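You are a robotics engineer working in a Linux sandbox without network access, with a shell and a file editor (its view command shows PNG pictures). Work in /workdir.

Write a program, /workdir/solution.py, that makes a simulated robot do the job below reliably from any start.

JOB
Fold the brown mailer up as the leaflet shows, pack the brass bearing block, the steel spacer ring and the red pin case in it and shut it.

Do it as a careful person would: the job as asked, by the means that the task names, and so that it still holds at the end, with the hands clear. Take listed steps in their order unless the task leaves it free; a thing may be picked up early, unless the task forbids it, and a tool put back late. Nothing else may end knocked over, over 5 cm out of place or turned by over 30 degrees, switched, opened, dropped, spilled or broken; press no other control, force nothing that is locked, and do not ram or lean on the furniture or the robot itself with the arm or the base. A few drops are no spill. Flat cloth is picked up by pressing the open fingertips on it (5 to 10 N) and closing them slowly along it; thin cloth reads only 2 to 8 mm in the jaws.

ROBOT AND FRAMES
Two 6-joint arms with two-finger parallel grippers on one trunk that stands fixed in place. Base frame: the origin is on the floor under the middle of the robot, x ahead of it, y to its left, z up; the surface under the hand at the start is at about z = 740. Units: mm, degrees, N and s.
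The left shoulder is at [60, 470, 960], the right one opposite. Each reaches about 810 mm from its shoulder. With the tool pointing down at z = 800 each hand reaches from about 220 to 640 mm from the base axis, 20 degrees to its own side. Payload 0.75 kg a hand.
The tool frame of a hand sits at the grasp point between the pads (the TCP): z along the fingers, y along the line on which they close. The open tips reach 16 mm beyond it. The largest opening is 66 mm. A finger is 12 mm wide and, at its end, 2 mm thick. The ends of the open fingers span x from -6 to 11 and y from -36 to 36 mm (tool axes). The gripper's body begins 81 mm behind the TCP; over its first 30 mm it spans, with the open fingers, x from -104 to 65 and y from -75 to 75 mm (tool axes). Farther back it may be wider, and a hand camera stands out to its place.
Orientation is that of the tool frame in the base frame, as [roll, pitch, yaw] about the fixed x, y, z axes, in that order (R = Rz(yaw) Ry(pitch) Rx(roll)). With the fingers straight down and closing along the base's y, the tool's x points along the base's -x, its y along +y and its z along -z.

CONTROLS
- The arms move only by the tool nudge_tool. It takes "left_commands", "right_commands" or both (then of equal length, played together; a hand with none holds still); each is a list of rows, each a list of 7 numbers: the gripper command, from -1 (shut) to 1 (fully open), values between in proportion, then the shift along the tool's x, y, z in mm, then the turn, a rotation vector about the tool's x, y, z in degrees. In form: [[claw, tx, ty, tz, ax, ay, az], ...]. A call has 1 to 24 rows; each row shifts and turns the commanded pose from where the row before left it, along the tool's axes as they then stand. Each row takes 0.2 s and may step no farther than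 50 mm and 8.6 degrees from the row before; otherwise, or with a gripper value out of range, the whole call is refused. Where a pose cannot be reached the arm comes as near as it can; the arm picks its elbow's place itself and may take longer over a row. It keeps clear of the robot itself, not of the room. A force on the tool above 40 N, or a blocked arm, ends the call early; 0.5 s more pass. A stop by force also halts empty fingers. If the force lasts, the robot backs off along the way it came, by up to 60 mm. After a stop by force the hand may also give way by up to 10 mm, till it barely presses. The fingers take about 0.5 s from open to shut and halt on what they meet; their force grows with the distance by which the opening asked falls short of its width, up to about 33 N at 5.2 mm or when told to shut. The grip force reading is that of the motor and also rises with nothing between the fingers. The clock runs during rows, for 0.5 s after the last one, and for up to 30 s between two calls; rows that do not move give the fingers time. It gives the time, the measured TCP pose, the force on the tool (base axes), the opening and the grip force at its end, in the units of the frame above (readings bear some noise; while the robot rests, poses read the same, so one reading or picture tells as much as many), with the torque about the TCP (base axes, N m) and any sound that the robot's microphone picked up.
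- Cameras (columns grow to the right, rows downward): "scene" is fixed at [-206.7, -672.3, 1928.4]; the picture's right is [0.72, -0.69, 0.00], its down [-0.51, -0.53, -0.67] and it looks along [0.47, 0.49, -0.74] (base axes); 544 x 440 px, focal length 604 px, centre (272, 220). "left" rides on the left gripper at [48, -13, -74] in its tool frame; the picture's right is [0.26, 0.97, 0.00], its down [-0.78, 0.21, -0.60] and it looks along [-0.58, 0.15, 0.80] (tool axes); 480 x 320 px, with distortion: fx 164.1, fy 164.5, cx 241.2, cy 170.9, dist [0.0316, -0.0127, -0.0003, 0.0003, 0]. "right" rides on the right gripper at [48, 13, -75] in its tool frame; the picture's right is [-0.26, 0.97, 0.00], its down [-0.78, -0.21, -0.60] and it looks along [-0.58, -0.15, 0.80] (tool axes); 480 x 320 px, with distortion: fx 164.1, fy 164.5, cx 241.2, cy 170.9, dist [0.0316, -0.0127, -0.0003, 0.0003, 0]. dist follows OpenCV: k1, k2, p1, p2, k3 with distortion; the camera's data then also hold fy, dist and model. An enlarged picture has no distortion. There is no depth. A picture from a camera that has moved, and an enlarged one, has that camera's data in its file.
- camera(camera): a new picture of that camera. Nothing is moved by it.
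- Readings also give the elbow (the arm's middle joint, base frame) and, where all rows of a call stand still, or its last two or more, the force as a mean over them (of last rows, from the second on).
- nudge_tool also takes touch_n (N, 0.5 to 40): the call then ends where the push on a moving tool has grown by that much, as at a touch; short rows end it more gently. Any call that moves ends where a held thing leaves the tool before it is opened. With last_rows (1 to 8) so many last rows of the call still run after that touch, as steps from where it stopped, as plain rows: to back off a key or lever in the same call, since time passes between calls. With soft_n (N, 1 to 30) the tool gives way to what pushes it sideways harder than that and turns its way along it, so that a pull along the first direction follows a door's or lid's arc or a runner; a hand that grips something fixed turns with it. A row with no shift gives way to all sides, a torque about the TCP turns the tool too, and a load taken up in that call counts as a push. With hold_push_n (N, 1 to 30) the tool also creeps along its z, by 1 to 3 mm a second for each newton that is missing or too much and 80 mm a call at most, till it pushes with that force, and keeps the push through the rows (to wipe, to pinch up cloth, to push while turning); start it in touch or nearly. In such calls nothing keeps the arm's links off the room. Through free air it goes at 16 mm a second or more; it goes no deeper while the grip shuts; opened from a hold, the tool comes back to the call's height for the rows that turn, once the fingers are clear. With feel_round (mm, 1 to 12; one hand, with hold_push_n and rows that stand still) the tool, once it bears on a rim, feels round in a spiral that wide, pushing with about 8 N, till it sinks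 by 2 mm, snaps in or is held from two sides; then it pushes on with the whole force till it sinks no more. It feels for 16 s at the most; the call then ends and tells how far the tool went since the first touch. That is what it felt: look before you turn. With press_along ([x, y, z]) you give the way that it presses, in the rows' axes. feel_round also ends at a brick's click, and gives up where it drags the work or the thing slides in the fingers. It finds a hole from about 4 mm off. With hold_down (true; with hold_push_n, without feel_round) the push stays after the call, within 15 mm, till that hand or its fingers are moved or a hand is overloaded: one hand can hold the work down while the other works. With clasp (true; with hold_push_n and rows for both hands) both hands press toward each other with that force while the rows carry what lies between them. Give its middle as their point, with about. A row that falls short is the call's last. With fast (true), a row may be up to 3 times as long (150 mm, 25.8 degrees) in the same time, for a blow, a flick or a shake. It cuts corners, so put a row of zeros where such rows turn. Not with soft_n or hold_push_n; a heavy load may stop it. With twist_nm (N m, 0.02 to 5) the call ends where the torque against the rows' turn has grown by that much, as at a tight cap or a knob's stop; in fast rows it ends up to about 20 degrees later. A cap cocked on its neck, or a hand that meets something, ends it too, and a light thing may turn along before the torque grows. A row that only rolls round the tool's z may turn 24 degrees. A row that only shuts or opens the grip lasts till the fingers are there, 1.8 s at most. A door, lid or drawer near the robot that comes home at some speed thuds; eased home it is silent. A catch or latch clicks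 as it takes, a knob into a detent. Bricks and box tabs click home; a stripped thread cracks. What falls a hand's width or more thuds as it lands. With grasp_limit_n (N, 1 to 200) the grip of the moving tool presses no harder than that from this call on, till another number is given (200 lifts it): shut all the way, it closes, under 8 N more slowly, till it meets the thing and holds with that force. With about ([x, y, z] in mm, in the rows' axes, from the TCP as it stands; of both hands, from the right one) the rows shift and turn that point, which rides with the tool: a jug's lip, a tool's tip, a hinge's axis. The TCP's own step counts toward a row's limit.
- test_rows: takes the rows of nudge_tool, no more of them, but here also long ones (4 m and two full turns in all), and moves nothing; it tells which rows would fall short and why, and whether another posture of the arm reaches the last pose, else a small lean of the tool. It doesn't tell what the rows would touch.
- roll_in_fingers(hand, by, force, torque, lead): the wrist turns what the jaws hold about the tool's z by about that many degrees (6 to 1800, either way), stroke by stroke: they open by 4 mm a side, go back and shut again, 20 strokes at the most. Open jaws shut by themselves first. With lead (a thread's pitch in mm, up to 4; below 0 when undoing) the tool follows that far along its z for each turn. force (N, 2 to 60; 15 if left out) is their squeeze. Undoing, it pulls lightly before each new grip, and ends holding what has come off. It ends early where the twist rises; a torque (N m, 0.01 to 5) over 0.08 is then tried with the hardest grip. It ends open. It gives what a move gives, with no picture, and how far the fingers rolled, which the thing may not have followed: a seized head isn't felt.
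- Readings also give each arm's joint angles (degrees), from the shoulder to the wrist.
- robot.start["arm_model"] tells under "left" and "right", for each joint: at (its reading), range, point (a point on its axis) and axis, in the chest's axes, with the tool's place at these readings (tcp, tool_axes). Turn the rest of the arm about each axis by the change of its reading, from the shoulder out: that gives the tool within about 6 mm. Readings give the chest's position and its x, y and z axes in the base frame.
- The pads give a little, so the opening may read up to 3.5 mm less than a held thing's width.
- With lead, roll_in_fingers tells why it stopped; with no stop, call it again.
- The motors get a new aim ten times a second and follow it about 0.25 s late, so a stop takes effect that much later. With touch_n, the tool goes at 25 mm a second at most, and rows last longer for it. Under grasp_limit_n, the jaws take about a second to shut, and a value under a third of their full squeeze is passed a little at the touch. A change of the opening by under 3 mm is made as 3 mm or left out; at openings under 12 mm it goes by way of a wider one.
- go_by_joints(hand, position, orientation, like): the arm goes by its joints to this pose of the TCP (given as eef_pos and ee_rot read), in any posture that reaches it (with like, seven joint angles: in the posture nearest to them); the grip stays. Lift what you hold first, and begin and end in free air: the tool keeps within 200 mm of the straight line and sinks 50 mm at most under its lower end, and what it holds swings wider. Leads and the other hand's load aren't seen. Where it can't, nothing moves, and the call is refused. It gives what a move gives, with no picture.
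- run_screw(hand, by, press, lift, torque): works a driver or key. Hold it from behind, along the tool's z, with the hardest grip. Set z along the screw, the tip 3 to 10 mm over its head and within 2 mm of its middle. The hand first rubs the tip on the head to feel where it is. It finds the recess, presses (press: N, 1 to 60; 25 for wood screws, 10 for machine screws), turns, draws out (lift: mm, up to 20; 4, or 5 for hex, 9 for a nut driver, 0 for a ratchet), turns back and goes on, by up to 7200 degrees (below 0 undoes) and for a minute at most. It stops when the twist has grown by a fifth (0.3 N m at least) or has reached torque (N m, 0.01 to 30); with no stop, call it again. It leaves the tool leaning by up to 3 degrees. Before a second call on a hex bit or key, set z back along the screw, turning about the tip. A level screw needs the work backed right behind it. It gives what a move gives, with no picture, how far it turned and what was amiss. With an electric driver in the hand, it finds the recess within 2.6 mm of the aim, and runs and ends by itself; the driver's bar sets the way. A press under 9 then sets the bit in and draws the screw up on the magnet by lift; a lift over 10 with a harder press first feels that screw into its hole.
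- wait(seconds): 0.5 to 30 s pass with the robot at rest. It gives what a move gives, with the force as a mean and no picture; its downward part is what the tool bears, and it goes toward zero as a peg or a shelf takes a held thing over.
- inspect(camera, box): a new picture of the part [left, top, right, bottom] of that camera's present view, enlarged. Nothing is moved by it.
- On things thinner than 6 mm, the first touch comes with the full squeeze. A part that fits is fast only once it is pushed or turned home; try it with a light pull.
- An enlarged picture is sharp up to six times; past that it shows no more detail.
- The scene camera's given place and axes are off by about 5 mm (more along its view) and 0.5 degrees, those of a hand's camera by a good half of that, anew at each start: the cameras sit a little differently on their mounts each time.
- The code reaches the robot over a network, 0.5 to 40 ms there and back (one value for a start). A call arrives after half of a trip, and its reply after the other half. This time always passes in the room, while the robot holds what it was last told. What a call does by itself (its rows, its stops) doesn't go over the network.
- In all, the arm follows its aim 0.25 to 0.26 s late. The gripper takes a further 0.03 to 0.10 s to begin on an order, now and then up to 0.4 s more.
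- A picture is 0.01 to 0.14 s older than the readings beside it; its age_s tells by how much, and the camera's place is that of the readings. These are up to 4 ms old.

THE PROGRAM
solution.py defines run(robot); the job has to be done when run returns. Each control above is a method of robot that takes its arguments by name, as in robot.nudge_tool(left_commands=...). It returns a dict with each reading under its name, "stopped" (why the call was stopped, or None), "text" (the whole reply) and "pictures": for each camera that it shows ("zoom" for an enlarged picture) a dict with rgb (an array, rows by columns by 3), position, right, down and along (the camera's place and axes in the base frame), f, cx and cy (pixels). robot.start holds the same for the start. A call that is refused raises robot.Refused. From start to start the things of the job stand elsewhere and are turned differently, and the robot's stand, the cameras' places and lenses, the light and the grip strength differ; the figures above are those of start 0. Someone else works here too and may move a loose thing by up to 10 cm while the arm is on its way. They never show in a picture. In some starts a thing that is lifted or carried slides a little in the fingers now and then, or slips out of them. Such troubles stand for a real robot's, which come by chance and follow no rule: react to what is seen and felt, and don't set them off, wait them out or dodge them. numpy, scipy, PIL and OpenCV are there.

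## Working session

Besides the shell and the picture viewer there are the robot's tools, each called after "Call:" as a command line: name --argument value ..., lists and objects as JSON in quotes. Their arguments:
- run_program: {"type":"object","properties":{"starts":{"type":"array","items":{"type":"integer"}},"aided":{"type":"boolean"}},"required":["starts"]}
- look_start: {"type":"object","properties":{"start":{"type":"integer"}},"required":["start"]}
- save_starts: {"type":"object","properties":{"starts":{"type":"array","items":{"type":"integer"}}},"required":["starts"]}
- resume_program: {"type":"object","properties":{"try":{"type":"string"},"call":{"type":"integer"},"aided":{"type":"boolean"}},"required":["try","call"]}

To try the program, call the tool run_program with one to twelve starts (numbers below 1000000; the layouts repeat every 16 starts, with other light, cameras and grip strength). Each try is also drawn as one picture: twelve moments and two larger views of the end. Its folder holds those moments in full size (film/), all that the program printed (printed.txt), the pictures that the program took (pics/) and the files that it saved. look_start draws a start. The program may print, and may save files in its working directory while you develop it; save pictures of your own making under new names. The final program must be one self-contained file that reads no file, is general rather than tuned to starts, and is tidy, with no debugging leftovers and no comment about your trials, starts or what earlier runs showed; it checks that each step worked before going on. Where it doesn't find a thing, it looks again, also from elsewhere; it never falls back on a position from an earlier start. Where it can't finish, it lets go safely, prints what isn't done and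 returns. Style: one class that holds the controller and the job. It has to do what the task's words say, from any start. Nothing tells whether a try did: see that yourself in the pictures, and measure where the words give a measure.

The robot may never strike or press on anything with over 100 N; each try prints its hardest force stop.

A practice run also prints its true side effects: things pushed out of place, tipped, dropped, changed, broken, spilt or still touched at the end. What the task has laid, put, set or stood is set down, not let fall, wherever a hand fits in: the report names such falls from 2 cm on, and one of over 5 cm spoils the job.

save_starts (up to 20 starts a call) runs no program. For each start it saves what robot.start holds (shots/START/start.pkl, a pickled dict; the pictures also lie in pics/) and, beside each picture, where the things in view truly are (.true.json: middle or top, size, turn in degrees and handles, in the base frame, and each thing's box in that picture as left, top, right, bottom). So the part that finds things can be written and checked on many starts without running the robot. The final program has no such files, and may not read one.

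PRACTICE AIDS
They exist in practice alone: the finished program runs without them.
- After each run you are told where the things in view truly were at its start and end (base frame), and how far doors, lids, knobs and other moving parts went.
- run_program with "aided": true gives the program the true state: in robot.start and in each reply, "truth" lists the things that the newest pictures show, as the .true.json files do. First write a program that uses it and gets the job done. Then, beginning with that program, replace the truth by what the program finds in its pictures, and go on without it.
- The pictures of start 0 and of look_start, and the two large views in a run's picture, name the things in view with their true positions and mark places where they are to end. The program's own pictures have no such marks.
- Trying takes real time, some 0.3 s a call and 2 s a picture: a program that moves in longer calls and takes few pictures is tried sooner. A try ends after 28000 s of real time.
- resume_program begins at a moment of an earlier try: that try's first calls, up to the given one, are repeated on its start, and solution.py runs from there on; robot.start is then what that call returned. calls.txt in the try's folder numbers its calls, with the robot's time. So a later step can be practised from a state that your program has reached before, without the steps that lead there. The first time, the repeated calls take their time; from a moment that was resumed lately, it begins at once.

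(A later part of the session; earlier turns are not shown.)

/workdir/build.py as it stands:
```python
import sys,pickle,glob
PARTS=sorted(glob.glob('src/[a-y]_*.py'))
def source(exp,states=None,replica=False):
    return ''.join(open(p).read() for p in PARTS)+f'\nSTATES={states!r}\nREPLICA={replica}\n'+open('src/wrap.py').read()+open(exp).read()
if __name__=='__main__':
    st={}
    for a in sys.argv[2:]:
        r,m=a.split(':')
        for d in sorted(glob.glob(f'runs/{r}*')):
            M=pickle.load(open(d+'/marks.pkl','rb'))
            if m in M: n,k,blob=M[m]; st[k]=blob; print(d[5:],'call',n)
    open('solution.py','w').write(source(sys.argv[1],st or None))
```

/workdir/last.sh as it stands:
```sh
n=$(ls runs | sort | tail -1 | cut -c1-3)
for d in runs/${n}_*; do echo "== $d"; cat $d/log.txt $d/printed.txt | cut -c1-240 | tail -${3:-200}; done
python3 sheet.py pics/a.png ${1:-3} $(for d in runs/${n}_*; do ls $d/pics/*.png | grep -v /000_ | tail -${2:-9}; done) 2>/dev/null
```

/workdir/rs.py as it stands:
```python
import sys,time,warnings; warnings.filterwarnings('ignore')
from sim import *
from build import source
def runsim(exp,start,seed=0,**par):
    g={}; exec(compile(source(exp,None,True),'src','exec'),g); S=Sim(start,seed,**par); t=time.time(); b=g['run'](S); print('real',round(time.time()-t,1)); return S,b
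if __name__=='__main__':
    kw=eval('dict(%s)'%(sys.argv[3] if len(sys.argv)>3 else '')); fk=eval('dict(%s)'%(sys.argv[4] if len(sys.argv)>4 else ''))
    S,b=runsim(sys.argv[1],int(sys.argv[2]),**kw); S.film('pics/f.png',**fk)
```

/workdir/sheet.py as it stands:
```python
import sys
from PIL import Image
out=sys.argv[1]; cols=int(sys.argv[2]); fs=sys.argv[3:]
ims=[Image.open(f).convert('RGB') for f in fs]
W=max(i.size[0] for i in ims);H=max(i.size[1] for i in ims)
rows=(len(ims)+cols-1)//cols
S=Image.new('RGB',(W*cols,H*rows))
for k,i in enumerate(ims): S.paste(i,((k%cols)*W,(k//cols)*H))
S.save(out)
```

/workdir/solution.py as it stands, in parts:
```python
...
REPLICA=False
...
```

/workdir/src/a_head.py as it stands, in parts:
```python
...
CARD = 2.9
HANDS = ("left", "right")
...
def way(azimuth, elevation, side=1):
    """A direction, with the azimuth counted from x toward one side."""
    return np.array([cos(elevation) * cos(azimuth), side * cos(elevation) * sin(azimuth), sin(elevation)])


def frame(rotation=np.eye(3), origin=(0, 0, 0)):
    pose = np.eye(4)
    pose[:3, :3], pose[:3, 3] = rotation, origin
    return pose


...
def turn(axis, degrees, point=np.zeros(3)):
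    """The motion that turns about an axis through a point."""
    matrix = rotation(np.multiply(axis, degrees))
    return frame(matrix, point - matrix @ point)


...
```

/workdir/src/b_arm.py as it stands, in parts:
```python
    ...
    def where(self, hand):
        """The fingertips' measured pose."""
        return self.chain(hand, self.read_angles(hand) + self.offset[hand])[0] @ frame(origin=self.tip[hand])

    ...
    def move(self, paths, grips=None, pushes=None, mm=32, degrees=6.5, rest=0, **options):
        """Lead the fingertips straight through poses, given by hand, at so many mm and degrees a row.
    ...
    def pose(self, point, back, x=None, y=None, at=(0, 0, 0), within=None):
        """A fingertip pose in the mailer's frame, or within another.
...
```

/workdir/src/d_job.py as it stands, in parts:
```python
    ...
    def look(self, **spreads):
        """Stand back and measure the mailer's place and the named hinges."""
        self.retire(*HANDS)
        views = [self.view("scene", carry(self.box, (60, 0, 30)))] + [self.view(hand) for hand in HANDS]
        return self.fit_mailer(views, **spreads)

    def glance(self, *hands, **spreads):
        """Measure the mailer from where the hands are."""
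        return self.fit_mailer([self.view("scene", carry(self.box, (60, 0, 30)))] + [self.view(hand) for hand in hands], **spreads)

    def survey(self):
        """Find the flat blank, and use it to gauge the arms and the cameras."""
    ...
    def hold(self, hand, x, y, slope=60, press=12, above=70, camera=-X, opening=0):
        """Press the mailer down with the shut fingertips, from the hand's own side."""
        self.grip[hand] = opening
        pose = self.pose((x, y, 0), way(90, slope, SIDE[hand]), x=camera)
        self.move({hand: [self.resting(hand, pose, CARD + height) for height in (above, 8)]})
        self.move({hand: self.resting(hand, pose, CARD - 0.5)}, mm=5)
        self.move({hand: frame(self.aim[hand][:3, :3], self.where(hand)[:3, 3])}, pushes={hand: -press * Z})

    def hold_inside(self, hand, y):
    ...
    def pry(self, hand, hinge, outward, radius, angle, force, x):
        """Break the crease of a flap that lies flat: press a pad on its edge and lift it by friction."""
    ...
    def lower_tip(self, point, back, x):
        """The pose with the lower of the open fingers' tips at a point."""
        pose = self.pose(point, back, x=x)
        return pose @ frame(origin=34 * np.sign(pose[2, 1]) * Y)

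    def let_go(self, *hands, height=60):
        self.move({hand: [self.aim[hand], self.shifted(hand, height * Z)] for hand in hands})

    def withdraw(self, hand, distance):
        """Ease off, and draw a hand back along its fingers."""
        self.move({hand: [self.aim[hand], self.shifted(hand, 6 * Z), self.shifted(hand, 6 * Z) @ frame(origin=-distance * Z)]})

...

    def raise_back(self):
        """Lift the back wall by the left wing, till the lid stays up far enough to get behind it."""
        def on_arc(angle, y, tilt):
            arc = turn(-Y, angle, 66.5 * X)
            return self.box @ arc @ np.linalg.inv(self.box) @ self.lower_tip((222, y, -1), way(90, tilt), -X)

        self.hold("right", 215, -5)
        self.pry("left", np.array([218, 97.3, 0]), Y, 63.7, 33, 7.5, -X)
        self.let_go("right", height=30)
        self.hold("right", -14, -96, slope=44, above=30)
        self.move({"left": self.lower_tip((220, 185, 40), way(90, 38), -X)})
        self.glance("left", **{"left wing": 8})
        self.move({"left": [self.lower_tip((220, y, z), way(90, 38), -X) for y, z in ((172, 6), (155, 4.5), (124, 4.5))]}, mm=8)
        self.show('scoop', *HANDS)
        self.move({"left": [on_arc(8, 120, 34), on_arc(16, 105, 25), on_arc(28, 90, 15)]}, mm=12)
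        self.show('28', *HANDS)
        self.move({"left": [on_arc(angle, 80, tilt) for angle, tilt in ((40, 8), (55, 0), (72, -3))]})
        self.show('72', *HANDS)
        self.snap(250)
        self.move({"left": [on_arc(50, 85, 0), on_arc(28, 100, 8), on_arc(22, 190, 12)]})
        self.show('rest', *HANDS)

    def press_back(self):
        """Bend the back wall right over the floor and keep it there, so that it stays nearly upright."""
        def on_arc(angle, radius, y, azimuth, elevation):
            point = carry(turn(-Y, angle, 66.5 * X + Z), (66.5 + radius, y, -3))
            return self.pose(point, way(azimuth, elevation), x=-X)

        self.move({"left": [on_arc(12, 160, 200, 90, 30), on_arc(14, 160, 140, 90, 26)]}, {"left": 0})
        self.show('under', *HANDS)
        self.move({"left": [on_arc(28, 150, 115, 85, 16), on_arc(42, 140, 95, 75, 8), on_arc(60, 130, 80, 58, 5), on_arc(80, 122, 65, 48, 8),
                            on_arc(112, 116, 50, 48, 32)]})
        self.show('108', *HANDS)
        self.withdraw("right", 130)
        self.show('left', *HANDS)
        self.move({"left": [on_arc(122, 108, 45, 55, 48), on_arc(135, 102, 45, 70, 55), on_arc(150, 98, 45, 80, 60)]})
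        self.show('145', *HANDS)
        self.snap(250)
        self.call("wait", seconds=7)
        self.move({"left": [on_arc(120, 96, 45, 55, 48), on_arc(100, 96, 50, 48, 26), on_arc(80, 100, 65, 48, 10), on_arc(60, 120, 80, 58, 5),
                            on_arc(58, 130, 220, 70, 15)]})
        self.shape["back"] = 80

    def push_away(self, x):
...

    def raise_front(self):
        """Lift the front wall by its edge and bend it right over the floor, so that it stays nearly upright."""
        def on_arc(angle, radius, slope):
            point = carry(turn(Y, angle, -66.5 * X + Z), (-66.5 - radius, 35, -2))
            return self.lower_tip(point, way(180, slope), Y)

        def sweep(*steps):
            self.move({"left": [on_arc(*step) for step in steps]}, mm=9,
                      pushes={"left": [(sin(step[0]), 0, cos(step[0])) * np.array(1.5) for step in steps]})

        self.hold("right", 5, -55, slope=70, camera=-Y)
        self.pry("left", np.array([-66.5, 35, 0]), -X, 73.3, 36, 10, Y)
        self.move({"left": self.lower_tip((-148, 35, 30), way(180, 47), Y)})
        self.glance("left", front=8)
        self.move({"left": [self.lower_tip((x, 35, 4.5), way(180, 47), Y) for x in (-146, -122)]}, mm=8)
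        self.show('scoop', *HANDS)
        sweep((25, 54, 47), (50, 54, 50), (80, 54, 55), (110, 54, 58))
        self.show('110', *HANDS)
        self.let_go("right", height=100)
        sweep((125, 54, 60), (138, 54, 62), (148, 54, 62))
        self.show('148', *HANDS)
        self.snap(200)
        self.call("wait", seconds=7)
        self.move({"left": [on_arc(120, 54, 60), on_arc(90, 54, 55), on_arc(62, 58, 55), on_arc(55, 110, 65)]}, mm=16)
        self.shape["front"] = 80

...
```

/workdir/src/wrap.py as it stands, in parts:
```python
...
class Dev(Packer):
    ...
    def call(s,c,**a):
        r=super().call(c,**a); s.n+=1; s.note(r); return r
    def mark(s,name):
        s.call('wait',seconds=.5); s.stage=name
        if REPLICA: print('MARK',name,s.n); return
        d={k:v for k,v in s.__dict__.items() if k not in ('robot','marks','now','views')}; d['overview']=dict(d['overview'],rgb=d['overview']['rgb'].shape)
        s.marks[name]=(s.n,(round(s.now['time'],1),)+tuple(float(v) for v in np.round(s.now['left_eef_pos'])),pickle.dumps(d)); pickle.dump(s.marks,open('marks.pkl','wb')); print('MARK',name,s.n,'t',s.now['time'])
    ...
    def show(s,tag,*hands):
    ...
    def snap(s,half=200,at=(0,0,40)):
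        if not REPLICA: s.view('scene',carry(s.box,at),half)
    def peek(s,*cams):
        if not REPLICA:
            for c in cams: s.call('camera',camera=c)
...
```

Call:
resume_program --try "016_start0" --call 49 --aided true

```text
start 0: the program ran to its end; ended at 116 s after 35 calls; force stops 0; side effects: sample box front is still touched; picture: runs/024_start0/film.png
truly, at the start (base frame, mm): brown mailer middle [324.0, 143.0, 741.0], turned -124.0 degrees; brass bearing block middle [541.0, -389.0, 748.0], turned 105.0 degrees; brown mailer inside top [327.0, 141.0, 743.0], turned -124.0 degrees; steel spacer ring middle [658.0, 450.0, 748.0], turned 159.0 degrees; red pin case middle [645.0, 238.0, 749.0], turned -63.0 degrees; brown mailer right back ear middle [331.0, -26.0, 741.0], turned to 0.0 degrees (shut 90.0, open 0.0); brown mailer right lid wing middle [423.0, -76.0, 741.0], turned to 0.0 degrees (shut 90.0, open 0.0); brown mailer right outer wall middle [242.0, 23.0, 741.0], turned to -0.0 degrees (shut 90.0, open 0.0); brown mailer back wall middle [409.0, 85.0, 741.0], turned to -0.0 degrees (shut 90.0, open 0.0); brown mailer right wall top middle [219.0, -9.0, 741.0], turned to 0.0 degrees (shut 90.0, open 0.0); brown mailer lid middle [492.0, 28.0, 741.0], turned to -0.0 degrees (shut 90.0, open 0.0); brown mailer right inner wall middle [197.0, -42.0, 741.0], turned to 0.0 degrees (shut 90.0, open 0.0); brown mailer left front ear middle [316.0, 312.0, 741.0], turned to -0.0 degrees (shut 90.0, open 0.0); brown mailer left outer wall middle [406.0, 263.0, 741.0], turned to 0.0 degrees (shut 90.0, open 0.0); brown mailer left wall top middle [428.0, 296.0, 741.0], turned to 0.0 degrees (shut 90.0, open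 0.0); brown mailer left inner wall middle [450.0, 328.0, 741.0], turned to 0.0 degrees (shut 90.0, open 0.0)
truly, at the end (base frame, mm): brown mailer middle [196.0, 65.0, 763.0], turned -75.0 degrees; brass bearing block middle [541.0, -389.0, 748.0], turned 105.0 degrees; steel spacer ring middle [658.0, 450.0, 748.0], turned 159.0 degrees; red pin case middle [645.0, 238.0, 749.0], turned -63.0 degrees; brown mailer left lid wing middle [225.0, 225.0, 914.0], turned to 14.2 degrees (shut 90.0, open 0.0); brown mailer left back ear middle [220.0, 220.0, 810.0], turned to 0.0 degrees (shut 90.0, open 0.0); brown mailer right inner wall middle [253.0, -150.0, 796.0], turned to -0.0 degrees (shut 90.0, open 0.0); brown mailer tuck flap middle [269.0, 125.0, 1027.0], turned to 0.1 degrees (shut 90.0, open 0.0); brown mailer lid middle [262.0, 108.0, 931.0], turned to 1.2 degrees (shut 90.0, open 0.0); brown mailer right wall top middle [243.0, -112.0, 790.0], turned to 0.2 degrees (shut 90.0, open 0.0); brown mailer right back ear middle [288.0, -39.0, 850.0], turned to -0.9 degrees (shut 90.0, open 0.0); brown mailer right lid wing middle [294.0, -11.0, 950.0], turned to -0.4 degrees (shut 90.0, open 0.0); brown mailer back wall middle [254.0, 91.0, 832.0], turned to 52.5 degrees (shut 90.0, open 0.0); brown mailer right outer wall middle [233.0, -74.0, 785.0], turned to -0.6 degrees (shut 90.0, open 0.0); brown mailer left wall top middle [149.0, 241.0, 736.0], turned to 0.2 degrees (shut 90.0, open 0.0); brown mailer left outer wall middle [159.0, 203.0, 741.0], turned to 0.0 degrees (shut 90.0, open 0.0)
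truly, parts that move: brown mailer right back ear turns from 90 (shut) to 0 (open) degrees: 0 at the start, -1.1 to 3.4 on the way, -0.9 at the end; brown mailer right lid wing turns from 90 (shut) to 0 (open) degrees: 0 at the start, -0.4 to 0.1 on the way, -0.4 at the end; brown mailer right outer wall turns from 90 (shut) to 0 (open) degrees: -0 at the start, -0.6 to 4.6 on the way, -0.6 at the end; brown mailer back wall turns from 90 (shut) to 0 (open) degrees: -0 at the start, -0 to 109.3 on the way, 52.5 at the end; brown mailer right wall top turns from 90 (shut) to 0 (open) degrees: 0 at the start, 0 to 0.2 on the way, 0.2 at the end; brown mailer lid turns from 90 (shut) to 0 (open) degrees: -0 at the start, -0 to 8.8 on the way, 1.2 at the end; brown mailer right inner wall turns from 90 (shut) to 0 (open) degrees: 0 at the start, 0 to 0 on the way, -0 at the end; brown mailer left front ear turns from 90 (shut) to 0 (open) degrees: -0 at the start, -0 to 0.2 on the way, 0.2 at the end
```

```bash
cd /workdir && bash last.sh 3 6
```

```text
== runs/024_start0
 58 edge      l[220 129  6] e[2.2 2.8 -0.6] f[-1 11 -2] box(-2,0,-0) 
 59 pried     l[221 117 43] e[2.5 1. 2.8] f[-2 11 0] box(-1,-1,-0) lw35
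 67 fit x 276(+4~0) y 31(-0~0) yaw -5(+1~0) lw 13(+1~1)
 68 scoop     l[223 106 31] e[3.1 2.9 -0.4] f[-8 6 4] r[-18 -94  6] e[-0.1 -0.3 -0.4] f[2 3 15] box(-4,-1,-1) lw22
 69 28        l[194 88 99] e[5.2 6.6 -2.2] f[11 -1 -9] r[-18 -94  6] e[-0.3 -0.6 0. ] f[-1 -4 23] box(-3,-1,-1) tilt4 B16 lid9 lw20 rfe4 rbe3 rO5
 70 72        l[92 89 158] e[8.8 7.3 -0.1] f[8 1 -8] r[-18 -95  6] e[-0.2 -0.9 -0.3] f[0 1 18] box(-3,-1,-2) tilt2 B65 lid9 lw15 rfe2 rO2
 72 rest      l[200 185 92] e[0.9 1.6 3.7] f[7 0 -7] r[-18 -95  6] e[-0.4 -0.9 -0.3] f[-1 0 17] box(-3,-2,-2) B23 lw14
MARK R 73 t 91.2
 74 under     l[221 136 37] e[-1.6 -3.8 0.8] f[-10  3  5] r[-18 -95  6] e[-0.6 -1. -0.3] f[-1 -1 17] box(-3,-2,-2) B23 lw14
 75 108       l[30 49 112] e[3.5 -0.9 2.2] f[10 -5 -4] r[-17 -95  6] e[-0. -1.3 -0.4] f[0 0 18] box(-3,-2,-2) B109 lid5 lw14
 76 left      l[29 50 112] e[2.3 -0.4 1.8] f[9 -4 -5] r[-16 -187 103] e[1.4 -0.1 0.6] f[3 5 -6] box(-63,24,21) tilt5 B74 lid2 lw14
 77 145       l[-6 48 57] e[10.3 3.2 3.4] f[8 -2 -4] r[-17 -188 103] e[0.5 -0.8 0.4] f[4 5 -6] box(-75,29,23) tilt23 B83 lid2 lw14
 80 done      l[139 220 107] e[0.1 -0.1 -1.7] f[9 1 -6] r[-17 -189 103] e[0.5 -2.1 0.4] f[2 4 -6] box(-83,26,20) tilt31 B52 lw14
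Traceback (most recent call last):
  File "solution.py", line 816, in run
    try: experiment(b)
         ~~~~~~~~~~^^^
  File "solution.py", line 822, in experiment
    b.peek('scene'); b.raise_back(); b.mark('R'); b.press_back(); b.show('done',*HANDS); b.look(back=8,lid=5); b.mark('B')
                                                                                         ~~~~~~^^^^^^^^^^^^^^
  File "solution.py", line 552, in look
    return self.fit_mailer(views, **spreads)
           ~~~~~~~~~~~~~~~^^^^^^^^^^^^^^^^^^
  File "solution.py", line 807, in fit_mailer
    d=super().fit_mailer(views,**k)
  File "solution.py", line 488, in fit_mailer
    raise Trouble("the mailer is not to be seen")
<run_path>.Trouble: the mailer is not to be seen

time 116.1
```

```bash
cd /workdir
python3 - <<'E'
s=open('/workdir/src/d_job.py').read()
s=s.replace('''        self.move({hand: frame(self.aim[hand][:3, :3], self.where(hand)[:3, 3])}, pushes={hand: -press * Z})
''','''        for _ in range(4):
            spot = frame(origin=(self.where(hand) - self.aim[hand])[2, 3] * Z) @ self.aim[hand]
            self.move({hand: spot}, pushes={hand: -press * Z})
            self.show('lean', hand)
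            if (spot - self.where(hand))[2, 3] < 0.15 * press:
                break
''')
s=s.replace('''        self.move({"left": [on_arc(12, 160, 200, 90, 30)''','''        self.let_go("right", height=25)
        self.hold("right", 0, -166, slope=55, press=6, above=25, camera=-Y, opening=60)
        self.move({"left": [on_arc(12, 160, 200, 90, 30)''')
s=s.replace('''        self.withdraw("right", 130)
        self.show('left', *HANDS)
''','')
s=s.replace('''        self.shape["back"] = 80
''','''        self.let_go("right")
        self.shape["back"] = 80
''')
open('/workdir/src/d_job.py','w').write(s)
E
cat > dev/x5.py <<'E'
def experiment(b):
    if REPLICA: b.survey(); b.raise_back()
    b.peek('scene'); b.press_back(); b.show('done',*HANDS); b.look(back=8,lid=5); b.mark('B')
E
python3 rs.py dev/x5.py 0 "at=(285,0,0),brk=.6" "az=270,el=15,half=300,calls=(20,60),n=12" 2>&1 | cut -c1-220 | tail -n 16;  python3 build.py dev/x5.py 024:R
```

```text
        r_fing1>floor:4.5
 26 lean      r[ 0 -168  6] e[-0.1 -1.6 -1.1] f[2 2 10] q[39 25 134 96 26 -142] box(2,-1,-1) B22 lw13
        r_fing1>rO:1.2
 27 lean      r[ 0 -167  6] e[0.2 -1.3 -0. ] f[0 0 12] q[39 25 134 96 26 -142] box(2,-1,-1) B23 lw13
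        r_fing1>rO:4.0
 28 under     l[223 140 35] e[-0.1 -0.2 -1.1] f[-14  5  7] q[17 52 86 84 60 -43] r[ 0 -167  6] e[0.4 -1.2 -0. ] f[0 0 11] q[39 25 134 96 26 -142] box(2,-1,-1) B22 lw13
        r_fing1>rO:3.6
 29 108       l[31 52 113] e[4.7 1.6 2.7] f[13 -8 -4] q[37 40 88 61 74 -11] r[ 0 -167  6] e[0.1 -0.9 -0.1] f[0 0 9] q[39 26 134 96 26 -142] box(-49,-6,12) B80 lid3 lw13
        r_fing1>rO:6.3 l_fing-1>lw:1.1 l_fing1>lw:1.0 l_fing1>lid:6.3 r_fing-1>rO:0.4
 30 145       l[-11 44 58] e[5.5 -0.5 4.6] f[9 -9 -3] q[54 27 110 47 29 14] r[ 0 -167  6] e[0.1 -0.9 -0. ] f[0 0 9] q[39 26 134 96 26 -143] box(-49,-6,12) B114 lw13 rw-44
        l_fing1>lid:1.4 r_fing1>rO:5.7 l_cam>lid:3.9 r_bracket>rw:2.6 l_fing-1>B:1.5
 33 done      l[140 219 112] e[1.4 -0.6 2.6] f[14 -2 -6] q[7 43 96 71 87 -46] r[ 3 -164  71] e[2.6 2.2 5.4] f[4 5 -8] q[39 13 134 74 28 -117] box(-53,-6,13) B57 lw13 rw-13
        l_cam>lid:0.9 l_fing-1>B:1.8 r_bracket>rw:1.5 r_fing1>rO:4.4 r_fing-1>rO:0.8
MARK B 35
time 69.65999999997295
real 8.7
024_start0 call 73
```

Call:
resume_program --try "024_start0" --call 73 --aided true

```text
start 0: the program ran to its end; ended at 123 s after 17 calls; force stops 0; side effects: none; picture: runs/025_start0/film.png
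truly, at the start (base frame, mm): brown mailer middle [324.0, 143.0, 741.0], turned -124.0 degrees; brass bearing block middle [541.0, -389.0, 748.0], turned 105.0 degrees; brown mailer inside top [327.0, 141.0, 743.0], turned -124.0 degrees; steel spacer ring middle [658.0, 450.0, 748.0], turned 159.0 degrees; red pin case middle [645.0, 238.0, 749.0], turned -63.0 degrees; brown mailer right back ear middle [331.0, -26.0, 741.0], turned to 0.0 degrees (shut 90.0, open 0.0); brown mailer right lid wing middle [423.0, -76.0, 741.0], turned to 0.0 degrees (shut 90.0, open 0.0); brown mailer right outer wall middle [242.0, 23.0, 741.0], turned to -0.0 degrees (shut 90.0, open 0.0); brown mailer back wall middle [409.0, 85.0, 741.0], turned to -0.0 degrees (shut 90.0, open 0.0); brown mailer right wall top middle [219.0, -9.0, 741.0], turned to 0.0 degrees (shut 90.0, open 0.0); brown mailer lid middle [492.0, 28.0, 741.0], turned to -0.0 degrees (shut 90.0, open 0.0); brown mailer right inner wall middle [197.0, -42.0, 741.0], turned to 0.0 degrees (shut 90.0, open 0.0); brown mailer left front ear middle [316.0, 312.0, 741.0], turned to -0.0 degrees (shut 90.0, open 0.0); brown mailer left outer wall middle [406.0, 263.0, 741.0], turned to 0.0 degrees (shut 90.0, open 0.0); brown mailer left wall top middle [428.0, 296.0, 741.0], turned to 0.0 degrees (shut 90.0, open 0.0); brown mailer left inner wall middle [450.0, 328.0, 741.0], turned to 0.0 degrees (shut 90.0, open 0.0)
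truly, at the end (base frame, mm): brown mailer middle [225.0, 32.0, 742.0], turned -82.0 degrees; brass bearing block middle [541.0, -389.0, 748.0], turned 105.0 degrees; brown mailer inside top [229.0, 32.0, 743.0], turned -82.0 degrees; steel spacer ring middle [658.0, 450.0, 748.0], turned 159.0 degrees; red pin case middle [645.0, 238.0, 749.0], turned -63.0 degrees; brown mailer left lid wing middle [343.0, 174.0, 860.0], turned to 14.3 degrees (shut 90.0, open 0.0); brown mailer right lid wing middle [390.0, -69.0, 853.0], turned to -12.8 degrees (shut 90.0, open 0.0); brown mailer left back ear middle [290.0, 178.0, 771.0], turned to 0.0 degrees (shut 90.0, open 0.0); brown mailer right inner wall middle [258.0, -190.0, 742.0], turned to 0.0 degrees (shut 90.0, open 0.0); brown mailer right back ear middle [331.0, -89.0, 770.0], turned to -1.4 degrees (shut 90.0, open 0.0); brown mailer right wall top middle [252.0, -151.0, 742.0], turned to 0.4 degrees (shut 90.0, open 0.0); brown mailer left inner wall middle [192.0, 253.0, 742.0], turned to -0.1 degrees (shut 90.0, open 0.0); brown mailer left wall top middle [198.0, 215.0, 742.0], turned to -0.1 degrees (shut 90.0, open 0.0); brown mailer tuck flap middle [420.0, 61.0, 938.0], turned to 0.1 degrees (shut 90.0, open 0.0); brown mailer right outer wall middle [246.0, -112.0, 741.0], turned to -0.0 degrees (shut 90.0, open 0.0); brown mailer lid middle [367.0, 53.0, 856.0], turned to 0.8 degrees (shut 90.0, open 0.0)
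truly, parts that move: brown mailer right back ear turns from 90 (shut) to 0 (open) degrees: 0 at the start, -1.5 to 3.4 on the way, -1.4 at the end; brown mailer right lid wing turns from 90 (shut) to 0 (open) degrees: 0 at the start, -29.3 to 0.1 on the way, -12.8 at the end; brown mailer right outer wall turns from 90 (shut) to 0 (open) degrees: -0 at the start, -0.1 to 4.6 on the way, -0 at the end; brown mailer back wall turns from 90 (shut) to 0 (open) degrees: -0 at the start, -0 to 111 on the way, 55.8 at the end; brown mailer right wall top turns from 90 (shut) to 0 (open) degrees: 0 at the start, 0 to 1.4 on the way, 0.4 at the end; brown mailer lid turns from 90 (shut) to 0 (open) degrees: -0 at the start, -0 to 8.8 on the way, 0.8 at the end; brown mailer right inner wall turns from 90 (shut) to 0 (open) degrees: 0 at the start, 0 to 0 on the way, 0 at the end; brown mailer left front ear turns from 90 (shut) to 0 (open) degrees: -0 at the start, -0 to 0.2 on the way, 0.2 at the end
```

```bash
cd /workdir && bash last.sh 3 6
```

```text
== runs/025_start0
 78 lean      r[ 1 -166  6] e[0.7 0.1 -0.1] f[-1 3 10] box(-2,-1,-2) B23 lw14
 79 under     l[224 137 36] e[1.1 -2.8 -0.1] f[-9 3 5] r[ 0 -166  6] e[0.5 0.4 0. ] f[-1 1 10] box(-2,-1,-2) B23 lw14
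 80 108       l[34 51 112] e[7. 1.3 2.1] f[10 -5 -5] r[-1 -167  6] e[-0.6 -0.8 0. ] f[-2 -2 10] box(-14,-1,2) B102 lid2 lw14 rw-8
 81 145       l[-7 45 60] e[9.6 0.4 6.6] f[7 -1 -2] r[-2 -167  6] e[-1.9 -0.6 -0.3] f[-3 -1 10] box(-51,-4,13) B111 lw14 rw-29
 85 done      l[139 221 111] e[0.2 0.7 1.4] f[10 0 -6] r[ 1 -167  65] e[1.4 -1. -1. ] f[0 1 -6] box(-51,-4,13) B56 lw14 rw-13
 89 fit x 228(+3~0) y 33(+1~0) yaw 9(+1~0) B 55(-1~1) lid 2(+1~1)
MARK B 90 t 123.1
time 123.1
```

```bash
cd /workdir && python3 - <<'E'
s=open('/workdir/src/d_job.py').read()
a=s.index('    def raise_back'); b=s.index('    def raise_front')
s=s[:a]+'''    def raise_back(self):
        """Lift the back wall by the left wing, take hold of the lid and bend the wall right over, so that it stays up."""
        def arc(angle):
            return self.box @ turn(-Y, angle, (66.5, 0, CARD / 2))

        def under(angle, y, tilt):
            return arc(angle) @ np.linalg.inv(self.box) @ self.lower_tip((218, y, -1), way(90, tilt), X)

        def pinch(angle, y=80):
            return self.pose((214, y, CARD / 2), way(80, 0), x=X, within=arc(angle))

        self.hold("right", 215, -5)
        self.pry("left", np.array([218, 97.3, 0]), Y, 63.7, 33, 7.5, -X)
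        self.let_go("right", height=30)
        self.hold("right", -12, -94, slope=44, above=30)
        self.move({"left": [self.pose((220, 200, 100), way(90, 60), x=-Y), self.lower_tip((218, 185, 40), way(90, 38), X)]})
        self.glance("left", **{"left wing": 8})
        self.move({"left": [self.lower_tip((218, y, z), way(90, 38), X) for y, z in ((172, 6), (155, 4.5), (124, 4.5))]}, mm=8)
        self.show('scoop', *HANDS)
        self.move({"left": [under(8, 120, 34), under(16, 105, 25), under(28, 90, 15)]}, mm=12)
        self.show('28', *HANDS)
        self.move({"left": [under(40, 80, 8)] + [pinch(angle) for angle in (65, 85, 103)]})
        self.show('open', *HANDS)
        self.move({}, {"left": 0}, rest=5, grasp_limit_n=15)
        self.show('pinch', *HANDS)
        self.snap(250)
        self.move({"left": [pinch(85), pinch(68)]})
        self.withdraw("right", 130)
        self.show('68', *HANDS)
        self.shape.update(x=460, y=0, yaw=0)
        self.move({"left": pinch(68)}, mm=16)
        self.show('moved', 'left')
        self.shape.update(x=450)
        self.move({"left": [pinch(angle) for angle in (85, 100, 115, 130, 147)]})
        self.show('147', 'left')
        self.snap(250)
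        self.call("wait", seconds=7)
        self.move({"left": [pinch(angle) for angle in (130, 115, 100, 82)]})
        self.move({}, {"left": 50}, rest=2, grasp_limit_n=200)
        self.show('open', 'left')
        self.move({"left": pinch(82, 200)})
        self.shape["back"] = 80

'''+s[b:]
open('/workdir/src/d_job.py','w').write(s)
E
cat > dev/x5.py <<'E'
def experiment(b):
    if REPLICA: b.survey()
    b.peek('scene'); b.raise_back(); b.show('done',*HANDS); b.look(back=8,lid=5); b.mark('B')
E
python3 rs.py dev/x5.py 0 "at=(285,0,0),brk=.6" "az=230,el=25,half=300,calls=(18,40),n=12" 2>&1 | cut -c1-220 | grep -v lean | tail -n +8
```

```text
        r_fing1>floor:13.1
 19 scoop     l[220 106 29] e[2.1 2.9 -2. ] f[-14  8  6] q[24 49 84 73 49 151] r[-12 -95  3] e[-0. -1.2 0. ] f[-2 -5 18] q[46 33 129 118 35 -67] box(0,-0,-0) lw23
        r_fing1>floor:12.2 l_fing-1>lw:1.1
 20 28        l[193 87 101] e[7.3 5.9 1.3] f[13 -3 -7] q[24 44 101 110 61 95] r[-12 -95  4] e[0. -0.8 0.5] f[-2 -5 17] q[46 33 129 118 35 -67] box(0,-0,-0) tilt2 B21 lid7 lw14 rfe2 rO2
        l_fing-1>lw:2.3 r_fing1>floor:8.3
 21 open      l[53 89 154] e[19.4 8.6 8.5] f[11 1 -4] q[33 27 129 123 68 6] r[-12 -95  4] e[0.2 -0.9 0.4] f[-2 -5 17] q[46 33 129 118 35 -67] box(2,-1,-1) tilt2 B82 lid6 lw13 rfe2 rbe-3 rO2
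        l_fing-1>lw:7.9 r_fing1>floor:8.1 l_fing-1>lid:10.4
 22 pinch     l[37 80 152] e[4.1 -0.2 7.1] f[8 -3 -4] q[35 27 129 122 68 6] r[-12 -95  3] e[0.1 -1.  0. ] f[-2 -5 16] q[46 33 129 118 35 -67] box(2,-1,-1) B100 lid3 lw4
        r_fing1>floor:7.2 l_fing-1>lid:7.6 l_fing1>lw:0.6 l_fing1>lid:14.2 l_fing-1>lw:0.8
 24 68        l[126 80 143] e[4.2 -0.1 5.3] f[-9 3 7] q[26 38 107 104 70 56] r[-10 -185 104] e[1.5 2.1 4.7] f[8 7 -8] q[31 7 142 87 39 -46] box(-0,-2,0) B66 lid2
        l_fing1>lid:14.8 l_fing1>lw:4.9 l_fing-1>lid:10.9 l_fing-1>lw:3.8 r_fing1>floor:5.4
 25 moved     l[120 77 138] e[-1.6 -2.7 0.3] f[-26  7  7] q[19 63 53 88 73 88] box(-16,-3,-0) B59 lid8
        l_fing1>lid:8.2 l_fing1>lw:7.3 l_fing-1>lid:10.1 l_fing-1>lw:4.7
 26 147       l[-59 75 91] e[-1.5 -4.5 9.3] f[4 -2 9] q[31 45 115 126 74 -43] box(-1,-6,0) B139 lid10 lbe-11 lw2 rbe-11
        l_fing1>lid:6.6 l_fing1>lw:6.2 l_fing-1>lid:11.6 l_fing-1>lw:5.2
 29 open      l[87 79 147] e[0.4 -0.5 -0. ] f[-15  5  5] q[20 52 74 93 69 63] box(-0,-3,-0) B77 lbe-8 lw12 rbe-8
        l_fing1>lid:9.7 l_fing1>lw:5.7 l_fing-1>lid:11.8 l_fing-1>lw:5.5
 30 done      l[88 199 151] e[1.1 -0.6 3.5] f[16 -3 -5] q[7 47 84 86 79 58] r[-176 -186 105] e[1.4 1.9 5. ] f[8 7 -8] q[31 7 142 87 39 -46] box(-0,-3,-0) B77 lbe-8 lw12 rbe-8
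MARK B 33
time 72.56999999995928
real 10.8
```

```bash
cd /workdir && sed -i 's/pinch(85), pinch(68)\]/pinch(90), pinch(76)]/; s/"left": pinch(68)}, mm=16/"left": pinch(76)}, mm=16/; s/self.shape.update(x=460, y=0, yaw=0)/self.shape.update(x=455, y=0, yaw=0)/' src/d_job.py && python3 build.py dev/x5.py 016:A
```

```text
016_start0 call 49
```

Call:
resume_program --try "016_start0" --call 49 --aided true

```text
start 0: the program ran to its end; ended at 129 s after 35 calls; force stops 0; side effects: none; picture: runs/026_start0/film.png
truly, at the start (base frame, mm): brown mailer middle [324.0, 143.0, 741.0], turned -124.0 degrees; brass bearing block middle [541.0, -389.0, 748.0], turned 105.0 degrees; brown mailer inside top [327.0, 141.0, 743.0], turned -124.0 degrees; steel spacer ring middle [658.0, 450.0, 748.0], turned 159.0 degrees; red pin case middle [645.0, 238.0, 749.0], turned -63.0 degrees; brown mailer right back ear middle [331.0, -26.0, 741.0], turned to 0.0 degrees (shut 90.0, open 0.0); brown mailer right lid wing middle [423.0, -76.0, 741.0], turned to 0.0 degrees (shut 90.0, open 0.0); brown mailer right outer wall middle [242.0, 23.0, 741.0], turned to -0.0 degrees (shut 90.0, open 0.0); brown mailer back wall middle [409.0, 85.0, 741.0], turned to -0.0 degrees (shut 90.0, open 0.0); brown mailer right wall top middle [219.0, -9.0, 741.0], turned to 0.0 degrees (shut 90.0, open 0.0); brown mailer lid middle [492.0, 28.0, 741.0], turned to -0.0 degrees (shut 90.0, open 0.0); brown mailer right inner wall middle [197.0, -42.0, 741.0], turned to 0.0 degrees (shut 90.0, open 0.0); brown mailer left front ear middle [316.0, 312.0, 741.0], turned to -0.0 degrees (shut 90.0, open 0.0); brown mailer left outer wall middle [406.0, 263.0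, 741.0], turned to 0.0 degrees (shut 90.0, open 0.0); brown mailer left wall top middle [428.0, 296.0, 741.0], turned to 0.0 degrees (shut 90.0, open 0.0); brown mailer left inner wall middle [450.0, 328.0, 741.0], turned to 0.0 degrees (shut 90.0, open 0.0)
truly, at the end (base frame, mm): brown mailer middle [432.0, -15.0, 741.0], turned -99.0 degrees; brass bearing block middle [541.0, -389.0, 748.0], turned 105.0 degrees; brown mailer inside top [436.0, -15.0, 743.0], turned -99.0 degrees; steel spacer ring middle [658.0, 450.0, 748.0], turned 159.0 degrees; red pin case middle [645.0, 238.0, 749.0], turned -63.0 degrees; brown mailer right lid wing middle [506.0, -152.0, 877.0], turned to 0.1 degrees (shut 90.0, open 0.0); brown mailer right inner wall middle [398.0, -236.0, 742.0], turned to -0.2 degrees (shut 90.0, open 0.0); brown mailer left lid wing middle [539.0, 94.0, 878.0], turned to 10.2 degrees (shut 90.0, open 0.0); brown mailer right back ear middle [485.0, -160.0, 776.0], turned to -1.1 degrees (shut 90.0, open 0.0); brown mailer right wall top middle [404.0, -197.0, 742.0], turned to 0.0 degrees (shut 90.0, open 0.0); brown mailer left inner wall middle [467.0, 207.0, 743.0], turned to 0.5 degrees (shut 90.0, open 0.0); brown mailer right outer wall middle [410.0, -158.0, 742.0], turned to 0.1 degrees (shut 90.0, open 0.0); brown mailer left wall top middle [461.0, 168.0, 742.0], turned to 1.0 degrees (shut 90.0, open 0.0); brown mailer left back ear middle [526.0, 108.0, 776.0], turned to 0.0 degrees (shut 90.0, open 0.0); brown mailer left outer wall middle [454.0, 129.0, 742.0], turned to 0.3 degrees (shut 90.0, open 0.0); brown mailer right front ear middle [311.0, -132.0, 742.0], turned to 0.5 degrees (shut 90.0, open 0.0)
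truly, parts that move: brown mailer right back ear turns from 90 (shut) to 0 (open) degrees: 0 at the start, -2.5 to 1.8 on the way, -1.1 at the end; brown mailer right lid wing turns from 90 (shut) to 0 (open) degrees: 0 at the start, 0 to 0.1 on the way, 0.1 at the end; brown mailer right outer wall turns from 90 (shut) to 0 (open) degrees: -0 at the start, -0 to 3.3 on the way, 0.1 at the end; brown mailer back wall turns from 90 (shut) to 0 (open) degrees: -0 at the start, -0 to 96.5 on the way, 78.1 at the end; brown mailer right wall top turns from 90 (shut) to 0 (open) degrees: 0 at the start, 0 to 0.2 on the way, 0 at the end; brown mailer lid turns from 90 (shut) to 0 (open) degrees: -0 at the start, -0 to 11.4 on the way, 1.2 at the end; brown mailer right inner wall turns from 90 (shut) to 0 (open) degrees: 0 at the start, -0.2 to 0 on the way, -0.2 at the end; brown mailer left front ear turns from 90 (shut) to 0 (open) degrees: -0 at the start, -0 to 0.2 on the way, 0.1 at the end
```

```bash
cd /workdir && bash last.sh 3 6
```

```text
== runs/026_start0
 53 lean      r[214 -4  4] e[-0.9 1.1 -3.1] f[9 11 13] box(-2,-1,-0) 
 54 lean      r[214 -4  4] e[-0.9 1.1 0. ] f[4 4 17] box(-3,-1,-0) 
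 59 edge      l[218 126  9] e[0.2 0.5 1.9] f[-7 15 -2] box(-2,-2,-0) lw2
 60 pried     l[220 113 45] e[1.7 -2.9 3.8] f[2 7 -3] box(-1,-2,-0) lw36
 65 lean      r[-13 -92  6] e[-1.3 2. -0.4] f[-1 2 15] box(-1,-2,-0) lw13
 69 fit x 276(+4~0) y 29(+0~0) yaw -6(+0~0) lw 12(-1~1)
 70 scoop     l[222 106 31] e[4.1 3.2 -0.1] f[-9 5 5] r[-16 -92  5] e[-1.3 1.4 -0.5] f[0 2 17] box(-4,-1,-0) lw22
 71 28        l[191 89 97] e[5.  8.1 -2.8] f[10 0 -9] r[-16 -92  6] e[-1.2 1.1 0.4] f[-1 -2 20] box(-3,-2,-1) tilt3 B17 lid9 lw21 rfe3 rbe2 rO3
 72 open      l[44 88 147] e[10.9 8.4 1.8] f[7 3 -5] r[-16 -92  6] e[-1.2 1.1 0.4] f[-1 1 19] box(-3,-2,-1) tilt2 B83 lid8 lw15 rfe2 rbe-2 rO2
 73 pinch     l[43 89 152] e[10.1 8.7 6.4] f[1 6 2] r[-16 -92  6] e[-1.1 0.9 0.1] f[0 -2 22] box(-2,-2,-1) tilt2 B96 lid7 lw5 rfe2 rbe-2 rO2
 76 68        l[106 83 144] e[3.7 3.1 -0.1] f[-5 2 3] r[-12 -187 103] e[1.8 -0.1 0.3] f[3 5 -5] box(-10,-6,-4) B71 lid4 lw4
 77 moved     l[102 79 144] e[-0.6 -0.6 -0.8] f[-12  4  4] box(-22,-6,-7) B70 lid4 lw7
 78 147       l[-53 79 88] e[3.9 -0.8 5.9] f[2 -1 6] box(-17,-23,-6) B70 lid11 lbe-2 lw6
 82 open      l[86 80 149] e[-0.5 -0.4 1.3] f[0 0 0] box(-18,-15,-9) B78 lw10
 83 done      l[88 201 147] e[1.3 1.4 -0.4] f[11 -1 -6] r[-207 -156 103] e[0.4 -1.7 1.1] f[3 2 -3] box(-18,-15,-9) B78 lw10
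   NOTE 84 left hand out of reach, approached as far as the arm can row 22 (row 22: joint 6 at its end (1 is at the shoulder); short by 4.0 mm and 5.0 degrees)
Traceback (most recent call last):
  File "solution.py", line 807, in run
    try: experiment(b)
         ~~~~~~~~~~^^^
  File "solution.py", line 813, in experiment
    b.peek('scene'); b.raise_back(); b.show('done',*HANDS); b.look(back=8,lid=5); b.mark('B')
                                                            ~~~~~~^^^^^^^^^^^^^^
  File "solution.py", line 550, in look
    self.retire(*HANDS)
    ~~~~~~~~~~~^^^^^^^^
  File "solution.py", line 546, in retire
    self.move({hand: self.standby(hand) for hand in hands}, dict.fromkeys(hands, 66))
    ~~~~~~~~~^^^^^^^^^^^^^^^^^^^^^^^^^^^^^^^^^^^^^^^^^^^^^^^^^^^^^^^^^^^^^^^^^^^^^^^^
  File "solution.py", line 267, in move
    raise Trouble(f"a move was stopped: {stop}")
<run_path>.Trouble: a move was stopped: row 22 (row 22: joint 6 at its end (1 is at the shoulder); short by 4.0 mm and 5.0 degrees)

time 129.1
```

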